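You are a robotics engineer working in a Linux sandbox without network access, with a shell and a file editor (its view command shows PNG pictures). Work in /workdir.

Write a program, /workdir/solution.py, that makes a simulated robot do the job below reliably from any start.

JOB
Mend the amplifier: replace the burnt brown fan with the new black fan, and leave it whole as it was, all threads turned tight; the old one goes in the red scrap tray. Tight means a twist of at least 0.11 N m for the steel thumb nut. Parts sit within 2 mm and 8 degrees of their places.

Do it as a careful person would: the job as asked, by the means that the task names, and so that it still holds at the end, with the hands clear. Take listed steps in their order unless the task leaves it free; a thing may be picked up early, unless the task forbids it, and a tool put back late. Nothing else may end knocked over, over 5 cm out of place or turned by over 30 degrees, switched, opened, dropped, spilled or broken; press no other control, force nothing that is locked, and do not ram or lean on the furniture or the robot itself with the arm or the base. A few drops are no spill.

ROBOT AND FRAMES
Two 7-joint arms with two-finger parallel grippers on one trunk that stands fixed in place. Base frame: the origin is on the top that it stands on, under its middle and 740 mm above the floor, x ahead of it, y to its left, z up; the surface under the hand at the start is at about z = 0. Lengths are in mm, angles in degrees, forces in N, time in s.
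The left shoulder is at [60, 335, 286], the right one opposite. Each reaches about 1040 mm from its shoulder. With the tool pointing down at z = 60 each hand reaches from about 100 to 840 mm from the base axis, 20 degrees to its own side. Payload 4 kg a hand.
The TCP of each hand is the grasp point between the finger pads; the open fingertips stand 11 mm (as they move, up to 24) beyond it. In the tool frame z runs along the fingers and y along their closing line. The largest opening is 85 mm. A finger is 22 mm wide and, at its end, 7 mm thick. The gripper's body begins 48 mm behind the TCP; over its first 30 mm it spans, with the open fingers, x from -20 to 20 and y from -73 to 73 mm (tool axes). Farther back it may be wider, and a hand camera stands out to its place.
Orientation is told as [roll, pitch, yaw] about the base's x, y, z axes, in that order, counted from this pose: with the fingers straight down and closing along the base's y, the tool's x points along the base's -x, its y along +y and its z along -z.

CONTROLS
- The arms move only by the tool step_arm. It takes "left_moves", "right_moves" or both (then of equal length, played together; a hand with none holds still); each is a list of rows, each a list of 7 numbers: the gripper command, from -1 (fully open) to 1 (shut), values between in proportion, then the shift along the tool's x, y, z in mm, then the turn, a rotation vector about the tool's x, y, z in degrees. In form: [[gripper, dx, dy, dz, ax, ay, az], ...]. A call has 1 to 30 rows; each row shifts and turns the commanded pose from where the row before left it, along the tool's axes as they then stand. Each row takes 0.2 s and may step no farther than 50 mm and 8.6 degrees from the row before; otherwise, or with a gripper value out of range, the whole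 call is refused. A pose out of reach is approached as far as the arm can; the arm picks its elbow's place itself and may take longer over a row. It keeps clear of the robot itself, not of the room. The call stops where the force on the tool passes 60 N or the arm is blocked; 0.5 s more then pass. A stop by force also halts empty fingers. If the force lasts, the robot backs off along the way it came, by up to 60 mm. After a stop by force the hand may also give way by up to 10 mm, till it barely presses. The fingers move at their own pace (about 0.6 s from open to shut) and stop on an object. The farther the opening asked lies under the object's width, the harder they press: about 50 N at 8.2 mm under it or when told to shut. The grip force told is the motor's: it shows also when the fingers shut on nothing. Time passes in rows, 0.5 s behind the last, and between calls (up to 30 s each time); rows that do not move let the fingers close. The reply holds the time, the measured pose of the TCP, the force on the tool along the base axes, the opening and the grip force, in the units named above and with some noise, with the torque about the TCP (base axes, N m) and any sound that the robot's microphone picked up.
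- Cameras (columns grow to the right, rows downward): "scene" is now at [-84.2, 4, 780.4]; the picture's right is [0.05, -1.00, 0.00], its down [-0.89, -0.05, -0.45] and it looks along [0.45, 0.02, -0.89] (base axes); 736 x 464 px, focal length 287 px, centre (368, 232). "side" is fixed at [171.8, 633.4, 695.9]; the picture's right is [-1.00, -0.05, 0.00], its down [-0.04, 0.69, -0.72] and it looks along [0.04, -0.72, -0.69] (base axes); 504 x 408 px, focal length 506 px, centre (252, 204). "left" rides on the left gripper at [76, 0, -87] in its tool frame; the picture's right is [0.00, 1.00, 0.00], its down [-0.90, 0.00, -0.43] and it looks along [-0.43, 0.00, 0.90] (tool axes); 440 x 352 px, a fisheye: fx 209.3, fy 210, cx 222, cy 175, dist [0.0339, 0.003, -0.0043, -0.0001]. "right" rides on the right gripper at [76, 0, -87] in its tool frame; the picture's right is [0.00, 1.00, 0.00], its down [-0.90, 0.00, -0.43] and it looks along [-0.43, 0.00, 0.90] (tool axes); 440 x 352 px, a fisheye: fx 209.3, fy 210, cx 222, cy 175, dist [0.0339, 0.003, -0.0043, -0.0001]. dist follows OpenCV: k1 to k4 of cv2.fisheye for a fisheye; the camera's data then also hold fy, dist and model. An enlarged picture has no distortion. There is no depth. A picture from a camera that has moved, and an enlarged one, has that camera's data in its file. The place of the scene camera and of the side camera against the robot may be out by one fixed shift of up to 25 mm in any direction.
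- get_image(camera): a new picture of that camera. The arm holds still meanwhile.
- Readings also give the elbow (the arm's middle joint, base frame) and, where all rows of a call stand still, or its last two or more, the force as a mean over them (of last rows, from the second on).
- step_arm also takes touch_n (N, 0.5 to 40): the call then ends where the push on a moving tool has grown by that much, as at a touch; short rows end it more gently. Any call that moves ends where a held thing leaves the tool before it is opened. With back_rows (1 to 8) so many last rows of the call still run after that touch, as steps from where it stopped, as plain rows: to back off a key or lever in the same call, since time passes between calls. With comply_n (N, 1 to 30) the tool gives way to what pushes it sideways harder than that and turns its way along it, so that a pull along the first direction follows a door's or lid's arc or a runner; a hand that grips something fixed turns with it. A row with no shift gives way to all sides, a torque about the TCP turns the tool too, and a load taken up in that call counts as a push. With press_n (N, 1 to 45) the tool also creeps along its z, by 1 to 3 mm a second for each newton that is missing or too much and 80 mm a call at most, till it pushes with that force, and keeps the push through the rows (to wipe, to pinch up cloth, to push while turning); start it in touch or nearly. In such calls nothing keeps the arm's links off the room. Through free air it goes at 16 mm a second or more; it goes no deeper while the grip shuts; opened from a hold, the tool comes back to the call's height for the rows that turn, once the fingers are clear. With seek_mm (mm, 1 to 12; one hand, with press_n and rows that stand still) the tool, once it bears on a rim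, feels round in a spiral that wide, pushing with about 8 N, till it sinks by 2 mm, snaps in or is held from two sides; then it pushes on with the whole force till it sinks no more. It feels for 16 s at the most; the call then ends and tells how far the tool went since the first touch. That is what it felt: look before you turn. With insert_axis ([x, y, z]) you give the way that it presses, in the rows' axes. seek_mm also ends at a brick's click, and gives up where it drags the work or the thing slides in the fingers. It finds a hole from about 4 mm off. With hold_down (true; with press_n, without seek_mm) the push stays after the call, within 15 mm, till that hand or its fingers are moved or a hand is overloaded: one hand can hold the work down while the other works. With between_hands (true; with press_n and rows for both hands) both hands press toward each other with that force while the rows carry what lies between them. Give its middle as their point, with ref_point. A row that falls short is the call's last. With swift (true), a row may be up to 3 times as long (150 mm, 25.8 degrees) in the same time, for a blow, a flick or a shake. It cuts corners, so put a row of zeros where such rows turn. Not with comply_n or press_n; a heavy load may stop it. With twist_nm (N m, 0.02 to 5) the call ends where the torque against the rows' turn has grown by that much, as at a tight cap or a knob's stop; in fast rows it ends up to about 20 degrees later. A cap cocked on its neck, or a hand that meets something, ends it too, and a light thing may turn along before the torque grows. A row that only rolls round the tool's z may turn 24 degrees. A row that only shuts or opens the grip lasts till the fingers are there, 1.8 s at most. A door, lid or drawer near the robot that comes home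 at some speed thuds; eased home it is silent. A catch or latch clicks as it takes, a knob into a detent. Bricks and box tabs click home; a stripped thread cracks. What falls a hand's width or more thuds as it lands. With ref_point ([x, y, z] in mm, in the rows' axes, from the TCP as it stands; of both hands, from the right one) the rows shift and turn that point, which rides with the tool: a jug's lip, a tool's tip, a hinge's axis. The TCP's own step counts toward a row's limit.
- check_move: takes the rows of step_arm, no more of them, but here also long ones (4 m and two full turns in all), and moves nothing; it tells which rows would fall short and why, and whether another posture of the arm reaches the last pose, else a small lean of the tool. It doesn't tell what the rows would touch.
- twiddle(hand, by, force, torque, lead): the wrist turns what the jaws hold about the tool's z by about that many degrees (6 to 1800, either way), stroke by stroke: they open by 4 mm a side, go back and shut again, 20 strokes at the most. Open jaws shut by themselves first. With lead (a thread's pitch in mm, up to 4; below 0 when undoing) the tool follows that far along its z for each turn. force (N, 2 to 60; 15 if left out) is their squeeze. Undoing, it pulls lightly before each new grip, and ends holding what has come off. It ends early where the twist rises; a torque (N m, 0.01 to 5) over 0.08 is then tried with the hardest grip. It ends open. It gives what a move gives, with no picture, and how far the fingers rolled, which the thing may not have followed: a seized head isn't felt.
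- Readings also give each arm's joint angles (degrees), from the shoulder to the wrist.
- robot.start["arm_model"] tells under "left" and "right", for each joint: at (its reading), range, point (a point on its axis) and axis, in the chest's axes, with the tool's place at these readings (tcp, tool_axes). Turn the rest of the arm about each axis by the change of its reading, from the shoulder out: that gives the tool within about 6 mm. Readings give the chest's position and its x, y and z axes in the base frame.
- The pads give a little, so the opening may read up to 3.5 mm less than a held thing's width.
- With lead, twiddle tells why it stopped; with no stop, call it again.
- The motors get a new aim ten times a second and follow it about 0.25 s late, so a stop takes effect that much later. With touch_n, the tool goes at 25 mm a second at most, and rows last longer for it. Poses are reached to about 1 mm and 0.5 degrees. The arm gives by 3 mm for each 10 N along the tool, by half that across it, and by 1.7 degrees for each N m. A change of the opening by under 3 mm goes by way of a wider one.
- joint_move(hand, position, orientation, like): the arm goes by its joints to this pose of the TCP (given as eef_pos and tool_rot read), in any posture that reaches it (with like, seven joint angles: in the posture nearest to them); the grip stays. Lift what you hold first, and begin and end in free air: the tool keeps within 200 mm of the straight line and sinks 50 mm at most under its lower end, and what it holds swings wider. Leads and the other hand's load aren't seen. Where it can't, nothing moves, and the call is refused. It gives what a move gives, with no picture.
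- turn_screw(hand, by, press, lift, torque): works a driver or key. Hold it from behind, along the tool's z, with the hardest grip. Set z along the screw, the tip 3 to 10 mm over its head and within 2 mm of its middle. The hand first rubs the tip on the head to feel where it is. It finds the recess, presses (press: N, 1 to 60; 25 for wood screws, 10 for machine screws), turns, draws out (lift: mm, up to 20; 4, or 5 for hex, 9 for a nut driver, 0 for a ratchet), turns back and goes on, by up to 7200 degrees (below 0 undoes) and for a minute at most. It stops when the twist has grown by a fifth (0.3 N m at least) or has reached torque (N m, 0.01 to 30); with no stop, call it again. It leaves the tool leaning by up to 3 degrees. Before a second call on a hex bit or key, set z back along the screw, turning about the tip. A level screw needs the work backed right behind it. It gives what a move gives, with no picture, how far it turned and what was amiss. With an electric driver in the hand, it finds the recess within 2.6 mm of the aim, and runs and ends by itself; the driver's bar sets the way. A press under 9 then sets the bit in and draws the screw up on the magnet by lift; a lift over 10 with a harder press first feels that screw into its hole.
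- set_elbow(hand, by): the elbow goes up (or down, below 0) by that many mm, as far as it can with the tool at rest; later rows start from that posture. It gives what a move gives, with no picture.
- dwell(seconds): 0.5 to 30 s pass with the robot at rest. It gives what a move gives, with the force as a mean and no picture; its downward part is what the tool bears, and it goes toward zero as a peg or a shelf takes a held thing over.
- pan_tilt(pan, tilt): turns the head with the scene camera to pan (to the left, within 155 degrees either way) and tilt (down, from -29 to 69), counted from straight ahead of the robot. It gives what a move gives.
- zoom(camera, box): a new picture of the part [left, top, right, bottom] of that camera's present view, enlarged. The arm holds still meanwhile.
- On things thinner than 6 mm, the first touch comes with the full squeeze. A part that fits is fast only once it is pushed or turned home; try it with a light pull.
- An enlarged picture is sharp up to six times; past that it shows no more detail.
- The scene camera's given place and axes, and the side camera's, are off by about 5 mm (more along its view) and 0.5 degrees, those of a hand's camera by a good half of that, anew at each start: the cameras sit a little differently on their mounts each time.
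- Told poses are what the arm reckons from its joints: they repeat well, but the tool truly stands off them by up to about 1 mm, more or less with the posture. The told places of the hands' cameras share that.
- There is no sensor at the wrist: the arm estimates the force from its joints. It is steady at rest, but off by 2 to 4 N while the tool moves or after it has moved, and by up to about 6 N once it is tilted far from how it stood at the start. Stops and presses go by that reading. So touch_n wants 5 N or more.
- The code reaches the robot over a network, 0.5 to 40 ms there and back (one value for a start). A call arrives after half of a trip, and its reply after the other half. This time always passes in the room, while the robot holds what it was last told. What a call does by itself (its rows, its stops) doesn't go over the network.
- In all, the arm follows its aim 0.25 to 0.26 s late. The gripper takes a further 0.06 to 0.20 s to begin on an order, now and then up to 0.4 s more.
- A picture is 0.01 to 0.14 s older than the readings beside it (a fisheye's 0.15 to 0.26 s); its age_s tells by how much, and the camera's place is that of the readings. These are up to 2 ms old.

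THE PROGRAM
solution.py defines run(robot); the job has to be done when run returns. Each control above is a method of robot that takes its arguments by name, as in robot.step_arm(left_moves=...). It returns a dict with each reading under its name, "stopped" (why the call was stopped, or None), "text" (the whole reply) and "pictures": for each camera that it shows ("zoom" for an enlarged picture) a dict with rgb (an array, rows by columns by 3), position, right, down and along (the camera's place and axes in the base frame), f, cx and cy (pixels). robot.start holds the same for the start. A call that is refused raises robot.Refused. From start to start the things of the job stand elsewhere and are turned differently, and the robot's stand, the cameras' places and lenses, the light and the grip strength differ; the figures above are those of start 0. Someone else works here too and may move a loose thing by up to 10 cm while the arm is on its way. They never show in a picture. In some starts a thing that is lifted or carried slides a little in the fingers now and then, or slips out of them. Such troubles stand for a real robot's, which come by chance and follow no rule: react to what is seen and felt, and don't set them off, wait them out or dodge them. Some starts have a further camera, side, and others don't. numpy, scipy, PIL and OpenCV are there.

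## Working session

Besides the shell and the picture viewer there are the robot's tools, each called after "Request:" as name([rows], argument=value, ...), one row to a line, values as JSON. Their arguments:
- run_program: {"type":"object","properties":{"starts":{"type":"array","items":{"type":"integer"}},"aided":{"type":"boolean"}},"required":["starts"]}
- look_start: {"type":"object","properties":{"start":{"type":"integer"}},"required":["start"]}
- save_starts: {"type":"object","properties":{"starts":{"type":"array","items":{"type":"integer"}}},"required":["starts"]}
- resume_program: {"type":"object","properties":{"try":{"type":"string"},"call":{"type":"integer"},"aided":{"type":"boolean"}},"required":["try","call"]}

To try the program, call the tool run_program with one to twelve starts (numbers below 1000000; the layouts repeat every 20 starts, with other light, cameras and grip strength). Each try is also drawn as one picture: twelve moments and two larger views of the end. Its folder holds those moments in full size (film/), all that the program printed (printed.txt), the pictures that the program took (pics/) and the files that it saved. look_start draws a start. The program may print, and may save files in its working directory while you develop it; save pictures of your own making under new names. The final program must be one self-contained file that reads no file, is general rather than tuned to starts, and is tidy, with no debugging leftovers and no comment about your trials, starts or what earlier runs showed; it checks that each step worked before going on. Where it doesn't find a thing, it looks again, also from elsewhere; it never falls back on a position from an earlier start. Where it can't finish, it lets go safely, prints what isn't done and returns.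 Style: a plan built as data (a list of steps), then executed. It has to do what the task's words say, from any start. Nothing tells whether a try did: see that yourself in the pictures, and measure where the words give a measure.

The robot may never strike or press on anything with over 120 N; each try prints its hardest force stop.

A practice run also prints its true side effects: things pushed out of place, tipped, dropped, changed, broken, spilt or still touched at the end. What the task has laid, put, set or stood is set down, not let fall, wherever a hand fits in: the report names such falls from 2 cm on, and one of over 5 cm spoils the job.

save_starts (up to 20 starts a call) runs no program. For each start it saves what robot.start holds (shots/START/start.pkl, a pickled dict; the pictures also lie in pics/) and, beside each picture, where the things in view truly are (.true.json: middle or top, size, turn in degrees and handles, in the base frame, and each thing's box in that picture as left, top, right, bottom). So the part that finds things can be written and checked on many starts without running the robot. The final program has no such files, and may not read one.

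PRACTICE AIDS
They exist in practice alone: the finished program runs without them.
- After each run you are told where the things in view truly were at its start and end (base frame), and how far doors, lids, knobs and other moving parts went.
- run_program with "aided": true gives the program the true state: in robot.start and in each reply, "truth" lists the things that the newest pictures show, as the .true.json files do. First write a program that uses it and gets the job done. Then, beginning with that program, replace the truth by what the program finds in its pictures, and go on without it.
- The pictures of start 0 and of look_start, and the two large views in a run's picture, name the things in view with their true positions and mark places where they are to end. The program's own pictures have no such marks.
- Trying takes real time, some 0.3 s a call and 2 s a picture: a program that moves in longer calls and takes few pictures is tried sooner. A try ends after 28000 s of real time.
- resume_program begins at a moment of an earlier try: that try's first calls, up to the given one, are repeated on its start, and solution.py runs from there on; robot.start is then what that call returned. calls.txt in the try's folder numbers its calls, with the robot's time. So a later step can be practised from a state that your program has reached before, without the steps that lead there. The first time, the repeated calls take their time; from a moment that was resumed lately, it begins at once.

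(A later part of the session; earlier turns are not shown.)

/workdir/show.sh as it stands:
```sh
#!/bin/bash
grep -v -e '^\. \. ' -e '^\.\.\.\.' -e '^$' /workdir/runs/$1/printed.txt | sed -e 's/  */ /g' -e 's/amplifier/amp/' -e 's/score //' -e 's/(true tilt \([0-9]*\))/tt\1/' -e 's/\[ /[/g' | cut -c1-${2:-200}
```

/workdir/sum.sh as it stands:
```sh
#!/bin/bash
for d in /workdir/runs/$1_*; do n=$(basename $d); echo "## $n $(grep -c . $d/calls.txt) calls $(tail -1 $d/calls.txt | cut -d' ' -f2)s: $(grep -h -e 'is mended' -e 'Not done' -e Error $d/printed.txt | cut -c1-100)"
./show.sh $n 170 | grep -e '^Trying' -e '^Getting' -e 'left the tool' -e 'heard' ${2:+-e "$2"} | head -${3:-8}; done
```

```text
truly, at the start (base frame, mm): new black fan middle [446.0, 98.0, 16.0], turned 41.0 degrees; grey fan guard middle [329.0, 120.0, 69.0], turned -90.0 degrees; steel thumb nut middle [309.0, 140.0, 82.0], turned -90.0 degrees; steel thumb nut middle [349.0, 100.0, 82.0], turned -90.0 degrees; burnt brown fan middle [329.0, 120.0, 55.0], turned -90.0 degrees; red scrap tray top [319.0, -94.0, 14.0], turned -90.0 degrees; red scrap tray middle [319.0, -94.0, 21.0], turned -90.0 degrees; amplifier heat sink middle [329.0, 120.0, 43.0], turned -90.0 degrees; red trackball ball middle [599.0, 478.0, 24.0], turned 8.0 degrees; small white dish middle [599.0, 478.0, 10.0], turned 8.0 degrees; beige work board middle [332.0, 161.0, 6.0], turned -93.0 degrees; teal t-shirt middle [329.0, 618.0, 44.0], its own corners (two of the hem, then the upper outer ends) [[235.0, 610.0, 3.0], [339.0, 636.0, 2.0], [248.0, 492.0, 12.0], [260.0, 677.0, 1.0]], the middle of its top edge [438.0, 586.0, 4.0], 12% lying open
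truly, at the end (base frame, mm): new black fan middle [328.0, 120.0, 55.0], turned 88.0 degrees; grey fan guard middle [328.0, 119.0, 69.0], turned -92.0 degrees; steel thumb nut middle [308.0, 140.0, 82.0], turned 104.0 degrees; steel thumb nut middle [347.0, 99.0, 82.0], turned 132.0 degrees; burnt brown fan middle [320.0, -91.0, 24.0], turned 180.0 degrees; red scrap tray top [320.0, -93.0, 14.0], turned -90.0 degrees; red scrap tray middle [320.0, -92.0, 21.0], turned -90.0 degrees; amplifier heat sink middle [328.0, 119.0, 43.0], turned -92.0 degrees; beige work board middle [333.0, 162.0, 6.0], turned -93.0 degrees; teal t-shirt middle [329.0, 618.0, 44.0], its own corners (two of the hem, then the upper outer ends) [[235.0, 610.0, 3.0], [339.0, 636.0, 2.0], [248.0, 492.0, 12.0], [260.0, 677.0, 1.0]], the middle of its top edge [438.0, 586.0, 4.0], 12% lying open; folded teal t-shirt middle [330.0, -353.0, 29.0], turned -179.0 degrees; folded teal t-shirt middle [334.0, -359.0, 9.0], turned 179.0 degrees; red trackball ball middle [599.0, 478.0, 24.0], turned 8.0 degrees; small white dish middle [599.0, 478.0, 10.0], turned 8.0 degrees
 nut sunk [ 2.5   2.94  0.21 -0.09]
  #317 524s first nut firm [ 1.05  0.12 -1.  ]
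  #321 532s first nut firm [2.55 0.   1.5 ]
  #325 540s first nut firm [3.65 0.23 0.6 ]
  #330 544s amplifier score 1.00 at [330.27 120.48  45.18] yaw -0.5 tilt 0.1 ERR [-0.73  0.48  0.18] yaw 0.5 (true tilt 0)
  #336 551s first nut proud -0.1
== screw the second nut tight  #336 551s
  #339 553s second nut score 0.93 at [269.61 222.75  25.59] yaw 12.3 tilt 0.0 ERR [ 0.61 -0.25  0.59] yaw 15.3 (true tilt 0)
  #355 575s amplifier score 1.00 at [332.09 119.5   45.7 ] yaw -0.8 tilt 0.7 ERR [ 1.09 -0.53  0.7 ] yaw 0.2 (true tilt 0)
  #356 575s second nut HELD score 0.98 at [360.46 124.98 121.02] yaw -82.7 tilt 0.7 inhand [ 0.03 -0.01 -8.88] [-0.57  0.25] ERR [ 0.47 -0.12  1.02] yaw -12.7 (true tilt 2)
  #362 584s second nut sunk [ 2.2   2.9  -0.65  0.27]
  #395 677s second nut firm [ 1.05  0.09 -0.6 ]
  #399 684s second nut firm [ 2.65  0.12 -1.8 ]
  #403 691s second nut firm [ 2.35  0.   -1.7 ]
  #408 694s amplifier score 1.00 at [327.31 119.68  45.56] yaw -1.9 tilt 0.6 ERR [-0.69  0.7   0.56] yaw 0.1 (true tilt 0)
  #414 702s second nut proud -0.3
== look the work over  #414 702s
  #417 703s amplifier score 1.00 at [327.99 121.07  45.47] yaw -1.9 tilt 0.1 ERR [-0.01  2.07  0.47] yaw 0.1 (true tilt 0)
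  #418 703s guard score 0.97 at [327.84 119.69  73.07] yaw -1.8 tilt 0.2 ERR [-0.16  0.68  0.07] yaw 0.2 (true tilt 0)
  #421 706s scrap tray score 1.00 at [320.13 -91.27  31.53] yaw -0.1 tilt 3.9 ERR [ 0.07 -0.02 -0.44] yaw -0.1 (true tilt 3)
  #424 707s old fan score 0.94 at [319.58 -90.14  33.3 ] yaw -90.2 tilt 3.3 ERR [-0.46  0.29 -0.68] yaw -0.2 (true tilt 3)
The amplifier is mended.
cpu 34
. . . . . . . . . . . . . . . . . . . . . . . . . . . . . . . . . . . . . . . . . . . . . . . . . . . . . . . . . . . . . . . . . . . . . . . . . . . . . . . . . . . . . . . . . . . . . . . . . . . . . . . . . . . . . . . . . . . . . . . . . . . . . . . . . . . . . . . . . . . . . . . . . . . . . . . . . . . . . . . . . . . . . . . . . . . . . . . . . . . . . . . . . . . . . . . . . . . . . . . . . . . . . . . . . . . . . . . . . . . . . . . . . . . . . . . . . . . . . . . . . . . . . . . . . . . . . . . . . . . . . . . . . . . . . . . . . . . . . . . . . . . . . . . . . . . . . . . . . . . . . . . . . . . . . . . . . . . . . . . . . . . . . . . . . . . . . . . . . . . . . . . . . . . . . . . . . . . . . . . . . . . . . . . . . . . . . . . . . . . . . . . . . . . . . . . . . . . . . . . .

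start 48: the program ran to its end; ended at 758 s after 471 calls; force stops 0; side effects: none; picture: runs/026_start48/film.png
truly, at the start (base frame, mm): new black fan middle [234.0, 147.0, 17.0], turned -69.0 degrees; grey fan guard middle [329.0, 70.0, 69.0], turned -90.0 degrees; steel thumb nut middle [309.0, 90.0, 82.0], turned -90.0 degrees; steel thumb nut middle [349.0, 50.0, 82.0], turned -90.0 degrees; burnt brown fan middle [329.0, 70.0, 55.0], turned -90.0 degrees; red scrap tray top [319.0, -145.0, 14.0], turned -90.0 degrees; red scrap tray middle [319.0, -144.0, 21.0], turned -90.0 degrees; amplifier heat sink middle [329.0, 70.0, 43.0], turned -90.0 degrees; folded teal t-shirt middle [330.0, -403.0, 29.0], turned -179.0 degrees; folded teal t-shirt middle [334.0, -409.0, 9.0], turned 179.0 degrees; grey t-shirt middle [614.0, -398.0, 54.0], its own corners (two of the hem, then the upper outer ends) [[697.0, -437.0, 2.0], [673.0, -419.0, 2.0], [703.0, -350.0, 26.0], [692.0, -357.0, 1.0]], the middle of its top edge [584.0, -388.0, 88.0], 10% lying open; beige work board middle [323.0, 98.0, 6.0], turned -101.0 degrees; red trackball ball middle [612.0, 415.0, 24.0], turned -15.0 degrees
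truly, at the end (base frame, mm): new black fan middle [324.0, 70.0, 55.0], turned -97.0 degrees; grey fan guard middle [324.0, 70.0, 69.0], turned -97.0 degrees; steel thumb nut middle [307.0, 92.0, 82.0], turned 58.0 degrees; steel thumb nut middle [342.0, 47.0, 82.0], turned -166.0 degrees; burnt brown fan middle [319.0, -142.0, 24.0], turned 180.0 degrees; red scrap tray top [320.0, -143.0, 14.0], turned -90.0 degrees; red scrap tray middle [320.0, -143.0, 21.0], turned -90.0 degrees; amplifier heat sink middle [325.0, 70.0, 43.0], turned -97.0 degrees; teal t-shirt middle [328.0, 568.0, 44.0], its own corners (two of the hem, then the upper outer ends) [[235.0, 560.0, 3.0], [339.0, 586.0, 2.0], [248.0, 442.0, 12.0], [260.0, 627.0, 1.0]], the middle of its top edge [438.0, 536.0, 4.0], 12% lying open; beige work board middle [323.0, 99.0, 6.0], turned -101.0 degrees; folded teal t-shirt middle [330.0, -403.0, 29.0], turned -179.0 degrees; folded teal t-shirt middle [334.0, -409.0, 9.0], turned 179.0 degrees; red trackball ball middle [612.0, 415.0, 24.0], turned -15.0 degrees; small white dish middle [612.0, 415.0, 10.0], turned -15.0 degrees
rst nut sunk [ 2.3   3.07  0.46 -0.27]
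  #359 572s first nut firm [ 0.55 -0.13 -0.4 ]
  #363 579s first nut firm [2.85 0.05 0.4 ]
  #367 587s first nut firm [ 3.15  0.06 -0.2 ]
  #372 590s amplifier score 1.00 at [329.51  69.18  44.74] yaw -2.7 tilt 0.1 ERR [-0.49 -0.82 -0.26] yaw 0.3 (true tilt 0)
  #378 598s first nut proud -0.2
== screw the second nut tight  #378 598s
  #381 600s second nut score 1.00 at [261.14 -26.99  25.11] yaw 9.4 tilt 0.0 ERR [ 0.14 -0.99  0.11] yaw 11.4 (true tilt 0)
  #400 625s amplifier score 1.00 at [330.05  70.41  45.76] yaw -2.8 tilt 0.0 ERR [0.05 0.41 0.76] yaw 0.2 (true tilt 0)
  #401 625s second nut HELD score 0.93 at [359.17  73.44 121.23] yaw -86.0 tilt 0.3 inhand [ 0.56  0.01 -9.27] [0.39 0.15] ERR [0.16 0.48 0.23] yaw 11.0 (true tilt 0)
  #408 635s second nut sunk [ 2.3   2.81 -0.52 -0.87]
  #441 725s second nut firm [ 0.55  0.   -0.7 ]
  #445 732s second nut firm [3.85 0.2  0.5 ]
  #449 739s second nut firm [ 4.05 -0.11  0.8 ]
  #454 742s amplifier score 1.00 at [324.94  69.35  44.87] yaw -7.2 tilt 0.1 ERR [-0.06 -0.65 -0.13] yaw -0.2 (true tilt 0)
  #460 750s second nut proud -0.1
== look the work over  #460 750s
  #463 752s amplifier score 1.00 at [324.87  70.93  44.67] yaw -7.2 tilt 0.5 ERR [-0.14  0.95 -0.33] yaw -0.2 (true tilt 0)
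  #464 752s guard score 0.95 at [324.62  70.46  72.77] yaw -7.2 tilt 0.2 ERR [ 0.61  0.46 -0.23] yaw -0.2 (true tilt 0)
  #467 754s scrap tray score 1.00 at [ 320.24 -141.47   30.49] yaw 0.0 tilt 2.7 ERR [ 0.16  1.02 -1.5 ] yaw 0.0 (true tilt 2)
  #470 756s old fan score 0.94 at [ 319.31 -141.29   32.88] yaw -90.1 tilt 2.3 ERR [ 0.23  0.32 -1.11] yaw -0.1 (true tilt 2)
The amplifier is mended.
cpu 36
. . . . . . . . . . . . . . . . . . . . . . . . . . . . . . . . . . . . . . . . . . . . . . . . . . . . . . . . . . . . . . . . . . . . . . . . . . . . . . . . . . . . . . . . . . . . . . . . . . . . . . . . . . . . . . . . . . . . . . . . . . . . . . . . . . . . . . . . . . . . . . . . . . . . . . . . . . . . . . . . . . . . . . . . . . . . . . . . . . . . . . . . . . . . . . . . . . . . . . . . . . . . . . . . . . . . . . . . . . . . . . . . . . . . . . . . . . . . . . . . . . . . . . . . . . . . . . . . . . . . . . . . . . . . . . . . . . . . . . . . . . . . . . . . . . . . . . . . . . . . . . . . . . . . . . . . . . . . . . . . . . . . . . . . . . . . . . . . . . . . . . . . . . . . . . . . . . . . . . . . . . . . . . . . . . . . . . . . . . . . . . . . . . . . . . . . . . . . . . . .

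start 51: the program ran to its end; ended at 709 s after 532 calls; force stops 0; side effects: none; picture: runs/026_start51/film.png
truly, at the start (base frame, mm): new black fan middle [202.0, 158.0, 16.0], turned 163.0 degrees; grey fan guard middle [329.0, 120.0, 69.0], turned -90.0 degrees; steel thumb nut middle [309.0, 140.0, 82.0], turned -90.0 degrees; steel thumb nut middle [349.0, 100.0, 82.0], turned -90.0 degrees; burnt brown fan middle [329.0, 120.0, 55.0], turned -90.0 degrees; red scrap tray top [319.0, -95.0, 11.0], turned -90.0 degrees; red trackball ball middle [576.0, 495.0, 24.0], turned -17.0 degrees; small white dish middle [576.0, 495.0, 10.0], turned -17.0 degrees; red scrap tray middle [319.0, -95.0, 18.0], turned -90.0 degrees; amplifier heat sink middle [329.0, 120.0, 43.0], turned -90.0 degrees; beige work board middle [319.0, 120.0, 6.0], turned -90.0 degrees; teal t-shirt middle [328.0, 618.0, 44.0], its own corners (two of the hem, then the upper outer ends) [[235.0, 610.0, 3.0], [339.0, 636.0, 2.0], [248.0, 492.0, 12.0], [260.0, 677.0, 1.0]], the middle of its top edge [438.0, 586.0, 4.0], 12% lying open; folded teal t-shirt middle [330.0, -353.0, 29.0], turned -179.0 degrees
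truly, at the end (base frame, mm): new black fan middle [329.0, 119.0, 55.0], turned 179.0 degrees; grey fan guard middle [330.0, 120.0, 69.0], turned -91.0 degrees; steel thumb nut middle [259.0, 218.0, 16.0], turned 85.0 degrees; steel thumb nut middle [349.0, 99.0, 82.0], turned 127.0 degrees; burnt brown fan middle [320.0, -93.0, 21.0], turned -180.0 degrees; red scrap tray top [319.0, -94.0, 11.0], turned -90.0 degrees; amplifier heat sink middle [330.0, 120.0, 43.0], turned -91.0 degrees; beige work board middle [319.0, 121.0, 6.0], turned -90.0 degrees; folded teal t-shirt middle [330.0, -353.0, 29.0], turned -179.0 degrees; folded teal t-shirt middle [334.0, -359.0, 9.0], turned 179.0 degrees; red scrap tray middle [319.0, -94.0, 18.0], turned -90.0 degrees; grey t-shirt middle [614.0, -348.0, 54.0], its own corners (two of the hem, then the upper outer ends) [[697.0, -387.0, 2.0], [673.0, -369.0, 2.0], [703.0, -300.0, 26.0], [692.0, -307.0, 1.0]], the middle of its top edge [584.0, -338.0, 88.0], 10% lying open; red trackball ball middle [576.0, 495.0, 24.0], turned -17.0 degrees; small white dish middle [576.0, 495.0, 10.0], turned -17.0 degrees
he last pose from here)
  #510 696s check_move: left hand would fall short: row 5, 6 (row 5: joint 4 at its end (1 is at the shoulder); short by 149.0 mm and 49.0 degrees; no clear posture reaches the last pose from here)
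  #511 696s check_move: left hand would fall short: row 5 (row 5: joint 4 at its end (1 is at the shoulder); short by 172.0 mm and 48.0 degrees; another posture of the arm reaches the last pose)
  #512 696s check_move: left hand would fall short: row 5, 6 (row 5: joint 4 at its end (1 is at the shoulder); short by 198.0 mm and 63.0 degrees; no clear posture reaches the last pose from here; it does with the tool turned by [5.0, -14.0, 0.0] degrees about the base axes)
  #513 696s check_move: left hand would fall short: row 5 (row 5: joint 4 at its end (1 is at the shoulder); short by 166.0 mm and 47.0 degrees; another posture of the arm reaches the last pose)
  #514 696s check_move: left hand would fall short: row 5, 6 (row 5: joint 4 at its end (1 is at the shoulder); short by 248.0 mm and 73.0 degrees; another posture of the arm reaches the last pose)
  #520 701s second nut score 0.57 at [364.02 110.12  25.12] yaw 12.3 tilt 0.0 ERR [ 15.02  11.12 -65.88] yaw -24.7 (true tilt 0)
  #523 702s second nut score 0.57 at [314.88 -76.54  25.11] yaw 12.3 tilt 0.0 ERR [ -34.12 -175.54  -65.89] yaw -24.7 (true tilt 0)
  #526 704s second nut score 0.65 at [331.6  -81.96  25.12] yaw 12.3 tilt 0.0 ERR [ -17.4  -180.96  -65.88] yaw -24.7 (true tilt 0)
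Trying to screw the second nut tight: the second nut wasn't found.
  #531 708s set_elbow: left hand out of reach, approached as far as the arm can: row 1
Not done: screw the second nut tight; look the work over.
cpu 45
. . . . . . . . . . . . . . . . . . . . . . . . . . . . . . . . . . . . . . . . . . . . . . . . . . . . . . . . . . . . . . . . . . . . . . . . . . . . . . . . . . . . . . . . . . . . . . . . . . . . . . . . . . . . . . . . . . . . . . . . . . . . . . . . . . . . . . . . . . . . . . . . . . . . . . . . . . . . . . . . . . . . . . . . . . . . . . . . . . . . . . . . . . . . . . . . . . . . . . . . . . . . . . . . . . . . . . . . . . . . . . . . . . . . . . . . . . . . . . . . . . . . . . . . . . . . . . . . . . . . . . . . . . . . . . . . . . . . . . . . . . . . . . . . . . . . . . . . . . . . . . . . . . . . . . . . . . . . . . . . . . . . . . . . . . . . . . . . . . . . . . . . . . . . . . . . . . . . . . . . . . . . . . . . . . . . . . . . . . . . . . . . . . . . . . . . . . . . . . . .

start 53: the program ran to its end; ended at 677 s after 420 calls; force stops 0; side effects: none; picture: runs/026_start53/film.png
truly, at the start (base frame, mm): new black fan middle [234.0, 124.0, 17.0], turned -156.0 degrees; grey fan guard middle [329.0, 20.0, 69.0], turned -90.0 degrees; steel thumb nut middle [309.0, 40.0, 82.0], turned -90.0 degrees; steel thumb nut middle [349.0, 0.0, 82.0], turned -90.0 degrees; burnt brown fan middle [329.0, 20.0, 55.0], turned -90.0 degrees; red scrap tray top [319.0, -194.0, 14.0], turned -90.0 degrees; red scrap tray middle [319.0, -194.0, 21.0], turned -90.0 degrees; amplifier heat sink middle [329.0, 20.0, 43.0], turned -90.0 degrees; beige work board middle [316.0, 60.0, 6.0], turned -83.0 degrees; folded teal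 t-shirt middle [330.0, -453.0, 29.0], turned -179.0 degrees
truly, at the end (base frame, mm): new black fan middle [321.0, 22.0, 55.0], turned 180.0 degrees; grey fan guard middle [321.0, 23.0, 69.0], turned -90.0 degrees; steel thumb nut middle [301.0, 43.0, 82.0], turned 160.0 degrees; steel thumb nut middle [341.0, 3.0, 82.0], turned 155.0 degrees; burnt brown fan middle [320.0, -192.0, 24.0], turned -180.0 degrees; red scrap tray top [320.0, -193.0, 14.0], turned -90.0 degrees; red scrap tray middle [320.0, -192.0, 21.0], turned -90.0 degrees; amplifier heat sink middle [321.0, 23.0, 43.0], turned -90.0 degrees; teal t-shirt middle [329.0, 518.0, 44.0], its own corners (two of the hem, then the upper outer ends) [[235.0, 510.0, 3.0], [339.0, 536.0, 2.0], [248.0, 392.0, 12.0], [260.0, 577.0, 1.0]], the middle of its top edge [438.0, 486.0, 4.0], 12% lying open; beige work board middle [316.0, 61.0, 6.0], turned -83.0 degrees; folded teal t-shirt middle [330.0, -453.0, 29.0], turned -179.0 degrees; folded teal t-shirt middle [334.0, -459.0, 9.0], turned 179.0 degrees; red trackball ball middle [588.0, 369.0, 24.0], turned 12.0 degrees; small white dish middle [588.0, 369.0, 10.0], turned 12.0 degrees
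 inhand [-0.49  0.02 -8.98] [0.7  0.01] ERR [-0.13 -0.88  0.52] yaw 7.4 (true tilt 0)
  #284 422s first nut sunk [ 2.4   2.7   0.15 -0.01]
  #317 510s first nut firm [2.95 0.12 0.4 ]
  #321 518s first nut firm [2.85 0.19 0.5 ]
  #326 521s amplifier score 1.00 at [325.89  19.79  44.92] yaw 0.2 tilt 0.2 ERR [-1.1  -1.21 -0.08] yaw 0.2 (true tilt 0)
  #332 528s first nut proud -0.1
== screw the second nut tight  #332 528s
  #335 529s second nut score 1.00 at [290.39 -97.17  24.93] yaw 6.9 tilt 0.0 ERR [-0.61 -1.17 -0.07] yaw 8.9 (true tilt 0)
  #351 551s amplifier score 1.00 at [328.08  21.22  46.08] yaw 0.2 tilt 0.3 ERR [1.08 0.21 1.08] yaw 0.2 (true tilt 0)
  #352 551s second nut HELD score 0.93 at [356.58  21.59 121.66] yaw -89.9 tilt 0.4 inhand [-0.14  0.01 -8.74] [ 0.51 -0.06] ERR [-0.4  -0.34  0.66] yaw 39.1 (true tilt 0)
  #361 563s second nut sunk [ 2.2   3.23 -1.19 -0.45]
  #394 650s second nut firm [2.45 0.2  0.8 ]
  #398 658s second nut firm [2.45 0.04 0.7 ]
  #403 662s amplifier score 1.00 at [320.93  22.1   45.19] yaw -0.0 tilt 0.3 ERR [-0.06 -0.9   0.19] yaw -0.0 (true tilt 0)
  #409 669s second nut proud -0.1
== look the work over  #409 669s
  #412 670s amplifier score 1.00 at [321.24  21.98  45.01] yaw -0.2 tilt 0.5 ERR [ 0.26 -1.01  0.01] yaw -0.2 (true tilt 0)
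  #413 670s guard score 0.96 at [320.6   22.24  73.04] yaw -0.3 tilt 0.1 ERR [-0.4  -0.76  0.04] yaw -0.3 (true tilt 0)
  #416 673s scrap tray score 1.00 at [ 318.56 -191.9    31.06] yaw 0.3 tilt 3.4 ERR [-1.41 -0.55 -0.92] yaw 0.3 (true tilt 3)
  #419 674s old fan score 0.94 at [ 318.76 -191.27   33.12] yaw -89.8 tilt 2.9 ERR [-1.24  0.22 -0.87] yaw 0.2 (true tilt 3)
The amplifier is mended.
cpu 35
. . . . . . . . . . . . . . . . . . . . . . . . . . . . . . . . . . . . . . . . . . . . . . . . . . . . . . . . . . . . . . . . . . . . . . . . . . . . . . . . . . . . . . . . . . . . . . . . . . . . . . . . . . . . . . . . . . . . . . . . . . . . . . . . . . . . . . . . . . . . . . . . . . . . . . . . . . . . . . . . . . . . . . . . . . . . . . . . . . . . . . . . . . . . . . . . . . . . . . . . . . . . . . . . . . . . . . . . . . . . . . . . . . . . . . . . . . . . . . . . . . . . . . . . . . . . . . . . . . . . . . . . . . . . . . . . . . . . . . . . . . . . . . . . . . . . . . . . . . . . . . . . . . . . . . . . . . . . . . . . . . . . . . . . . . . . . . . . . . . . . . . . . . . . . . . . . . . . . . . . . . . . . . . . . . . . . . . . . . . . . . . . . . . . . . . . . . . . . . . .

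start 57: the program ran to its end; ended at 686 s after 418 calls; force stops 0; side effects: none; picture: runs/026_start57/film.png
truly, at the start (base frame, mm): new black fan middle [198.0, 168.0, 10.0], turned 31.0 degrees; grey fan guard middle [329.0, 20.0, 69.0], turned -90.0 degrees; steel thumb nut middle [309.0, 40.0, 82.0], turned -90.0 degrees; steel thumb nut middle [349.0, 0.0, 82.0], turned -90.0 degrees; burnt brown fan middle [329.0, 20.0, 55.0], turned -90.0 degrees; red scrap tray top [319.0, -195.0, 14.0], turned -90.0 degrees; beige work board middle [364.0, 60.0, 6.0], turned -95.0 degrees; amplifier heat sink middle [329.0, 20.0, 43.0], turned -90.0 degrees; red scrap tray middle [319.0, -194.0, 21.0], turned -90.0 degrees; red trackball ball middle [613.0, 350.0, 24.0], turned -7.0 degrees; small white dish middle [613.0, 350.0, 10.0], turned -7.0 degrees; teal t-shirt middle [329.0, 518.0, 44.0], its own corners (two of the hem, then the upper outer ends) [[235.0, 510.0, 3.0], [339.0, 536.0, 2.0], [248.0, 392.0, 12.0], [260.0, 577.0, 1.0]], the middle of its top edge [438.0, 486.0, 4.0], 12% lying open
truly, at the end (base frame, mm): new black fan middle [325.0, 16.0, 55.0], turned -6.0 degrees; grey fan guard middle [325.0, 17.0, 69.0], turned -97.0 degrees; steel thumb nut middle [307.0, 39.0, 82.0], turned 145.0 degrees; steel thumb nut middle [342.0, -6.0, 82.0], turned 152.0 degrees; burnt brown fan middle [320.0, -192.0, 24.0], turned 180.0 degrees; red scrap tray top [320.0, -193.0, 14.0], turned -90.0 degrees; red scrap tray middle [320.0, -192.0, 21.0], turned -90.0 degrees; amplifier heat sink middle [324.0, 16.0, 43.0], turned -97.0 degrees; teal t-shirt middle [329.0, 518.0, 44.0], its own corners (two of the hem, then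 the upper outer ends) [[235.0, 510.0, 3.0], [339.0, 536.0, 2.0], [248.0, 392.0, 12.0], [260.0, 577.0, 1.0]], the middle of its top edge [438.0, 486.0, 4.0], 12% lying open; beige work board middle [364.0, 61.0, 6.0], turned -95.0 degrees; folded teal t-shirt middle [330.0, -453.0, 29.0], turned -179.0 degrees; folded teal t-shirt middle [334.0, -459.0, 9.0], turned 179.0 degrees; red trackball ball middle [613.0, 350.0, 24.0], turned -7.0 degrees; small white dish middle [613.0, 350.0, 10.0], turned -7.0 degrees
-0.26 -0.01 -9.48] [-0.06  0.02] ERR [ 0.   -0.55  0.32] yaw 8.2 (true tilt 0)
  #285 433s first nut sunk [ 2.4   2.9  -0.24 -0.02]
  #318 521s first nut firm [ 2.35  0.16 -0.1 ]
  #322 528s first nut firm [3.35 0.15 1.6 ]
  #327 531s amplifier score 1.00 at [329.4   19.13  44.8 ] yaw -1.3 tilt 0.2 ERR [ 0.41  0.13 -0.2 ] yaw 0.7 (true tilt 0)
  #333 539s first nut proud -0.2
== screw the second nut tight  #333 539s
  #336 540s second nut score 0.97 at [289.13 -94.37  25.26] yaw 6.6 tilt 0.0 ERR [ 1.13 -0.37  0.26] yaw 10.6 (true tilt 0)
  #352 563s amplifier score 1.00 at [329.33  19.    45.33] yaw -0.7 tilt 0.3 ERR [ 0.34 -0.01  0.33] yaw 1.3 (true tilt 0)
  #353 563s second nut HELD score 0.98 at [359.92  19.97 120.53] yaw -90.1 tilt 0.2 inhand [ 0.02 -0.   -8.67] [-0.   -0.08] ERR [-0.07 -0.06  0.53] yaw 40.9 (true tilt 1)
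  #359 572s second nut sunk [ 2.3   3.21 -0.36 -0.11]
  #392 661s second nut firm [2.65 0.05 1.8 ]
  #396 668s second nut firm [4.25 0.21 1.2 ]
  #401 671s amplifier score 1.00 at [324.49  16.89  44.95] yaw -6.5 tilt 0.0 ERR [ 0.49  0.89 -0.05] yaw 0.5 (true tilt 0)
  #407 678s second nut proud -0.0
== look the work over  #407 678s
  #410 680s amplifier score 1.00 at [324.37  16.14  44.55] yaw -6.6 tilt 0.2 ERR [ 0.38  0.13 -0.45] yaw 0.4 (true tilt 0)
  #411 680s guard score 0.95 at [325.09  16.28  72.32] yaw -6.3 tilt 0.4 ERR [ 0.1  -0.75 -0.68] yaw 0.7 (true tilt 0)
  #414 683s scrap tray score 1.00 at [ 320.17 -191.64   30.79] yaw 0.1 tilt 3.6 ERR [ 0.12 -0.33 -1.19] yaw 0.1 (true tilt 3)
  #417 684s old fan score 0.96 at [ 321.3  -191.29   33.25] yaw -90.1 tilt 3.3 ERR [ 1.34  0.14 -0.74] yaw -0.1 (true tilt 3)
The amplifier is mended.
cpu 34
. . . . . . . . . . . . . . . . . . . . . . . . . . . . . . . . . . . . . . . . . . . . . . . . . . . . . . . . . . . . . . . . . . . . . . . . . . . . . . . . . . . . . . . . . . . . . . . . . . . . . . . . . . . . . . . . . . . . . . . . . . . . . . . . . . . . . . . . . . . . . . . . . . . . . . . . . . . . . . . . . . . . . . . . . . . . . . . . . . . . . . . . . . . . . . . . . . . . . . . . . . . . . . . . . . . . . . . . . . . . . . . . . . . . . . . . . . . . . . . . . . . . . . . . . . . . . . . . . . . . . . . . . . . . . . . . . . . . . . . . . . . . . . . . . . . . . . . . . . . . . . . . . . . . . . . . . . . . . . . . . . . . . . . . . . . . . . . . . . . . . . . . . . . . . . . . . . . . . . . . . . . . . . . . . . . . . . . . . . . . . . . . . . . . . . . . . . . . . . . .
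```

```bash
cd /workdir; ./sum.sh 026 'firm\|proud' 14 | cut -c1-120
```

```text
## 026_start1 449 calls 731.6s: The amplifier is mended.
Trying to fit the new fan: the new fan stopped 19 mm over its seat.
Trying to put the guard back: the guard is no longer where it was.
 #348 564s first nut firm [2.25 0.01 0.2 ]
 #352 571s first nut firm [3.35 -0.03 -1.1 ]
 #363 582s first nut proud -0.3
 #423 705s second nut firm [2.25 0.19 0.3 ]
 #427 713s second nut firm [4.55 0.06 -0.8 ]
 #438 724s second nut proud -0.2
## 026_start10 416 calls 663.4s: The amplifier is mended.
 #316 502s first nut firm [3.15 -0.17 0. ]
 #320 510s first nut firm [2.65 -0.07 -0.6 ]
 #331 521s first nut proud -0.0
 #390 638s second nut firm [1.75 -0.09 0.7 ]
 #394 645s second nut firm [2.75 -0.12 0.8 ]
 #405 656s second nut proud -0.0
## 026_start22 414 calls 664.7s: The amplifier is mended.
 #312 504s first nut firm [2.55 -0.18 0.8 ]
 #316 511s first nut firm [2.85 0.08 1.2 ]
 #327 521s first nut proud -0.0
 #388 640s second nut firm [1.85 -0.09 -0.5 ]
 #392 647s second nut firm [2.65 -0.08 -0.6 ]
 #403 657s second nut proud -0.2
## 026_start23 418 calls 676.9s: The amplifier is mended.
 #318 513s first nut firm [1.75 -0.05 0.7 ]
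 #322 520s first nut firm [2.85 0.01 0.4 ]
 #333 531s first nut proud -0.2
 #392 652s second nut firm [2.35 0.01 1.5 ]
 #396 658s second nut firm [2.35 -0.06 2. ]
 #407 669s second nut proud -0.3
## 026_start25 444 calls 715.6s: The amplifier is mended.
 #249 385s step_arm: stopped in row 8 (right hand): the held thing left the tool; the commanded pose is now the measured
Trying to put the guard back: the guard slipped out of the fingers.
 #340 543s first nut firm [1.15 -0.08 0.5 ]
 #344 550s first nut firm [3.05 -0.11 1.2 ]
 #348 557s first nut firm [3.45 0.05 2.1 ]
 #359 568s first nut proud -0.0
 #418 688s second nut firm [1.95 0.08 1.9 ]
 #422 696s second nut firm [3.35 -0.1 0.4 ]
 #433 708s second nut proud -0.0
## 026_start30 421 calls 663.5s: The amplifier is mended.
 #318 501s first nut firm [2.55 -0.33 1.4 ]
 #322 508s first nut firm [3.35 -0.04 1.7 ]
 #333 518s first nut proud -0.4
 #395 639s second nut firm [3.05 -0.05 3. ]
 #399 646s second nut firm [3.15 -0.01 1.2 ]
 #410 656s second nut proud -0.3
## 026_start35 427 calls 689.6s: The amplifier is mended.
 #322 519s first nut firm [1.55 0.02 -1.2 ]
 #326 526s first nut firm [3.55 0.25 -1.5 ]
 #330 533s first nut firm [3.15 0.03 -1.1 ]
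 #341 544s first nut proud -0.0
 #401 665s second nut firm [2.45 0.22 -2. ]
 #405 672s second nut firm [2.95 0.08 -2. ]
 #416 682s second nut proud -0.2
## 026_start46 425 calls 709.1s: The amplifier is mended.
 #317 524s first nut firm [1.05 0.12 -1. ]
 #321 532s first nut firm [2.55 0. 1.5 ]
 #325 540s first nut firm [3.65 0.23 0.6 ]
 #336 551s first nut proud -0.1
 #395 677s second nut firm [1.05 0.09 -0.6 ]
 #399 684s second nut firm [2.65 0.12 -1.8 ]
 #403 691s second nut firm [2.35 0. -1.7 ]
 #414 702s second nut proud -0.3
## 026_start48 471 calls 758.2s: The amplifier is mended.
Trying to fit the new fan: the new fan stopped 33 mm over its seat.
Trying to screw the first nut tight: the first nut had shifted in the fingers.
 #359 572s first nut firm [0.55 -0.13 -0.4 ]
 #363 579s first nut firm [2.85 0.05 0.4 ]
 #367 587s first nut firm [3.15 0.06 -0.2 ]
 #378 598s first nut proud -0.2
 #441 725s second nut firm [0.55 0. -0.7 ]
 #445 732s second nut firm [3.85 0.2 0.5 ]
 #449 739s second nut firm [4.05 -0.11 0.8 ]
 #460 750s second nut proud -0.1
## 026_start51 532 calls 709.0s: Not done: screw the second nut tight; look the work over.
 #310 527s first nut firm [0.95 -0.13 3.1 ]
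 #314 536s first nut firm [2.75 -0.01 3. ]
 #318 544s first nut firm [3.55 -0.18 2.3 ]
 #329 556s first nut proud -0.12
Trying to screw the second nut tight: the fingers didn't feel the ground beside the second nut.
Trying to screw the second nut tight: the second nut wasn't found.
Trying to screw the second nut tight: the second nut wasn't found.
Trying to screw the second nut tight: the second nut wasn't found.
Trying to screw the second nut tight: the second nut wasn't found.
Trying to screw the second nut tight: the second nut wasn't found.
## 026_start53 420 calls 676.5s: The amplifier is mended.
 #317 510s first nut firm [2.95 0.12 0.4 ]
 #321 518s first nut firm [2.85 0.19 0.5 ]
 #332 528s first nut proud -0.1
 #394 650s second nut firm [2.45 0.2 0.8 ]
 #398 658s second nut firm [2.45 0.04 0.7 ]
 #409 669s second nut proud -0.1
## 026_start57 418 calls 686.4s: The amplifier is mended.
 #318 521s first nut firm [2.35 0.16 -0.1 ]
 #322 528s first nut firm [3.35 0.15 1.6 ]
 #333 539s first nut proud -0.2
 #392 661s second nut firm [2.65 0.05 1.8 ]
 #396 668s second nut firm [4.25 0.21 1.2 ]
 #407 678s second nut proud -0.0
```

```bash
cd /workdir; ls; wc -l src/*.py tail.py; cat build.sh; ls runs | tail -30
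```

```text
__pycache__
base.py
build.sh
dev.py
e1.py
e2.py
e3.py
e4.py
e5.py
e6.py
e7.py
e8.py
e9.py
mont.py
p1.py
p2.py
p3.py
pics
rect.py
runs
shots
show.sh
solution.py
src
start0
sub.py
sum.sh
t1.py
t10.py
t11.py
t12.py
t2.py
t3.py
t4.py
t5.py
t6.py
t7.py
t8.py
t9.py
tab.py
tab2.py
tail.py
v
x1.py
x2.py
x3.py
x4.py
x5.py
   70 src/a_geom.py
  271 src/b_view.py
  111 src/c_things.py
  227 src/d_hand.py
  685 src/e_job.py
   48 src/f_plan.py
   65 tail.py
 1477 total
#!/bin/bash
cd /workdir
if [ "$1" = final ]; then cat src/*.py > solution.py; else cat src/*.py tail.py > solution.py; fi
python3 -m py_compile solution.py && python3 -m pyflakes solution.py 2>/dev/null; wc -l solution.py
021_start25
021_start26
021_start27
021_start29
021_start30
021_start35
021_start37
021_start38
022_start24
022_start35
023_start24
023_start35
024_start24
024_start35
025_start22
025_start23
025_start25
025_start30
026_start1
026_start10
026_start22
026_start23
026_start25
026_start30
026_start35
026_start46
026_start48
026_start51
026_start53
026_start57
```

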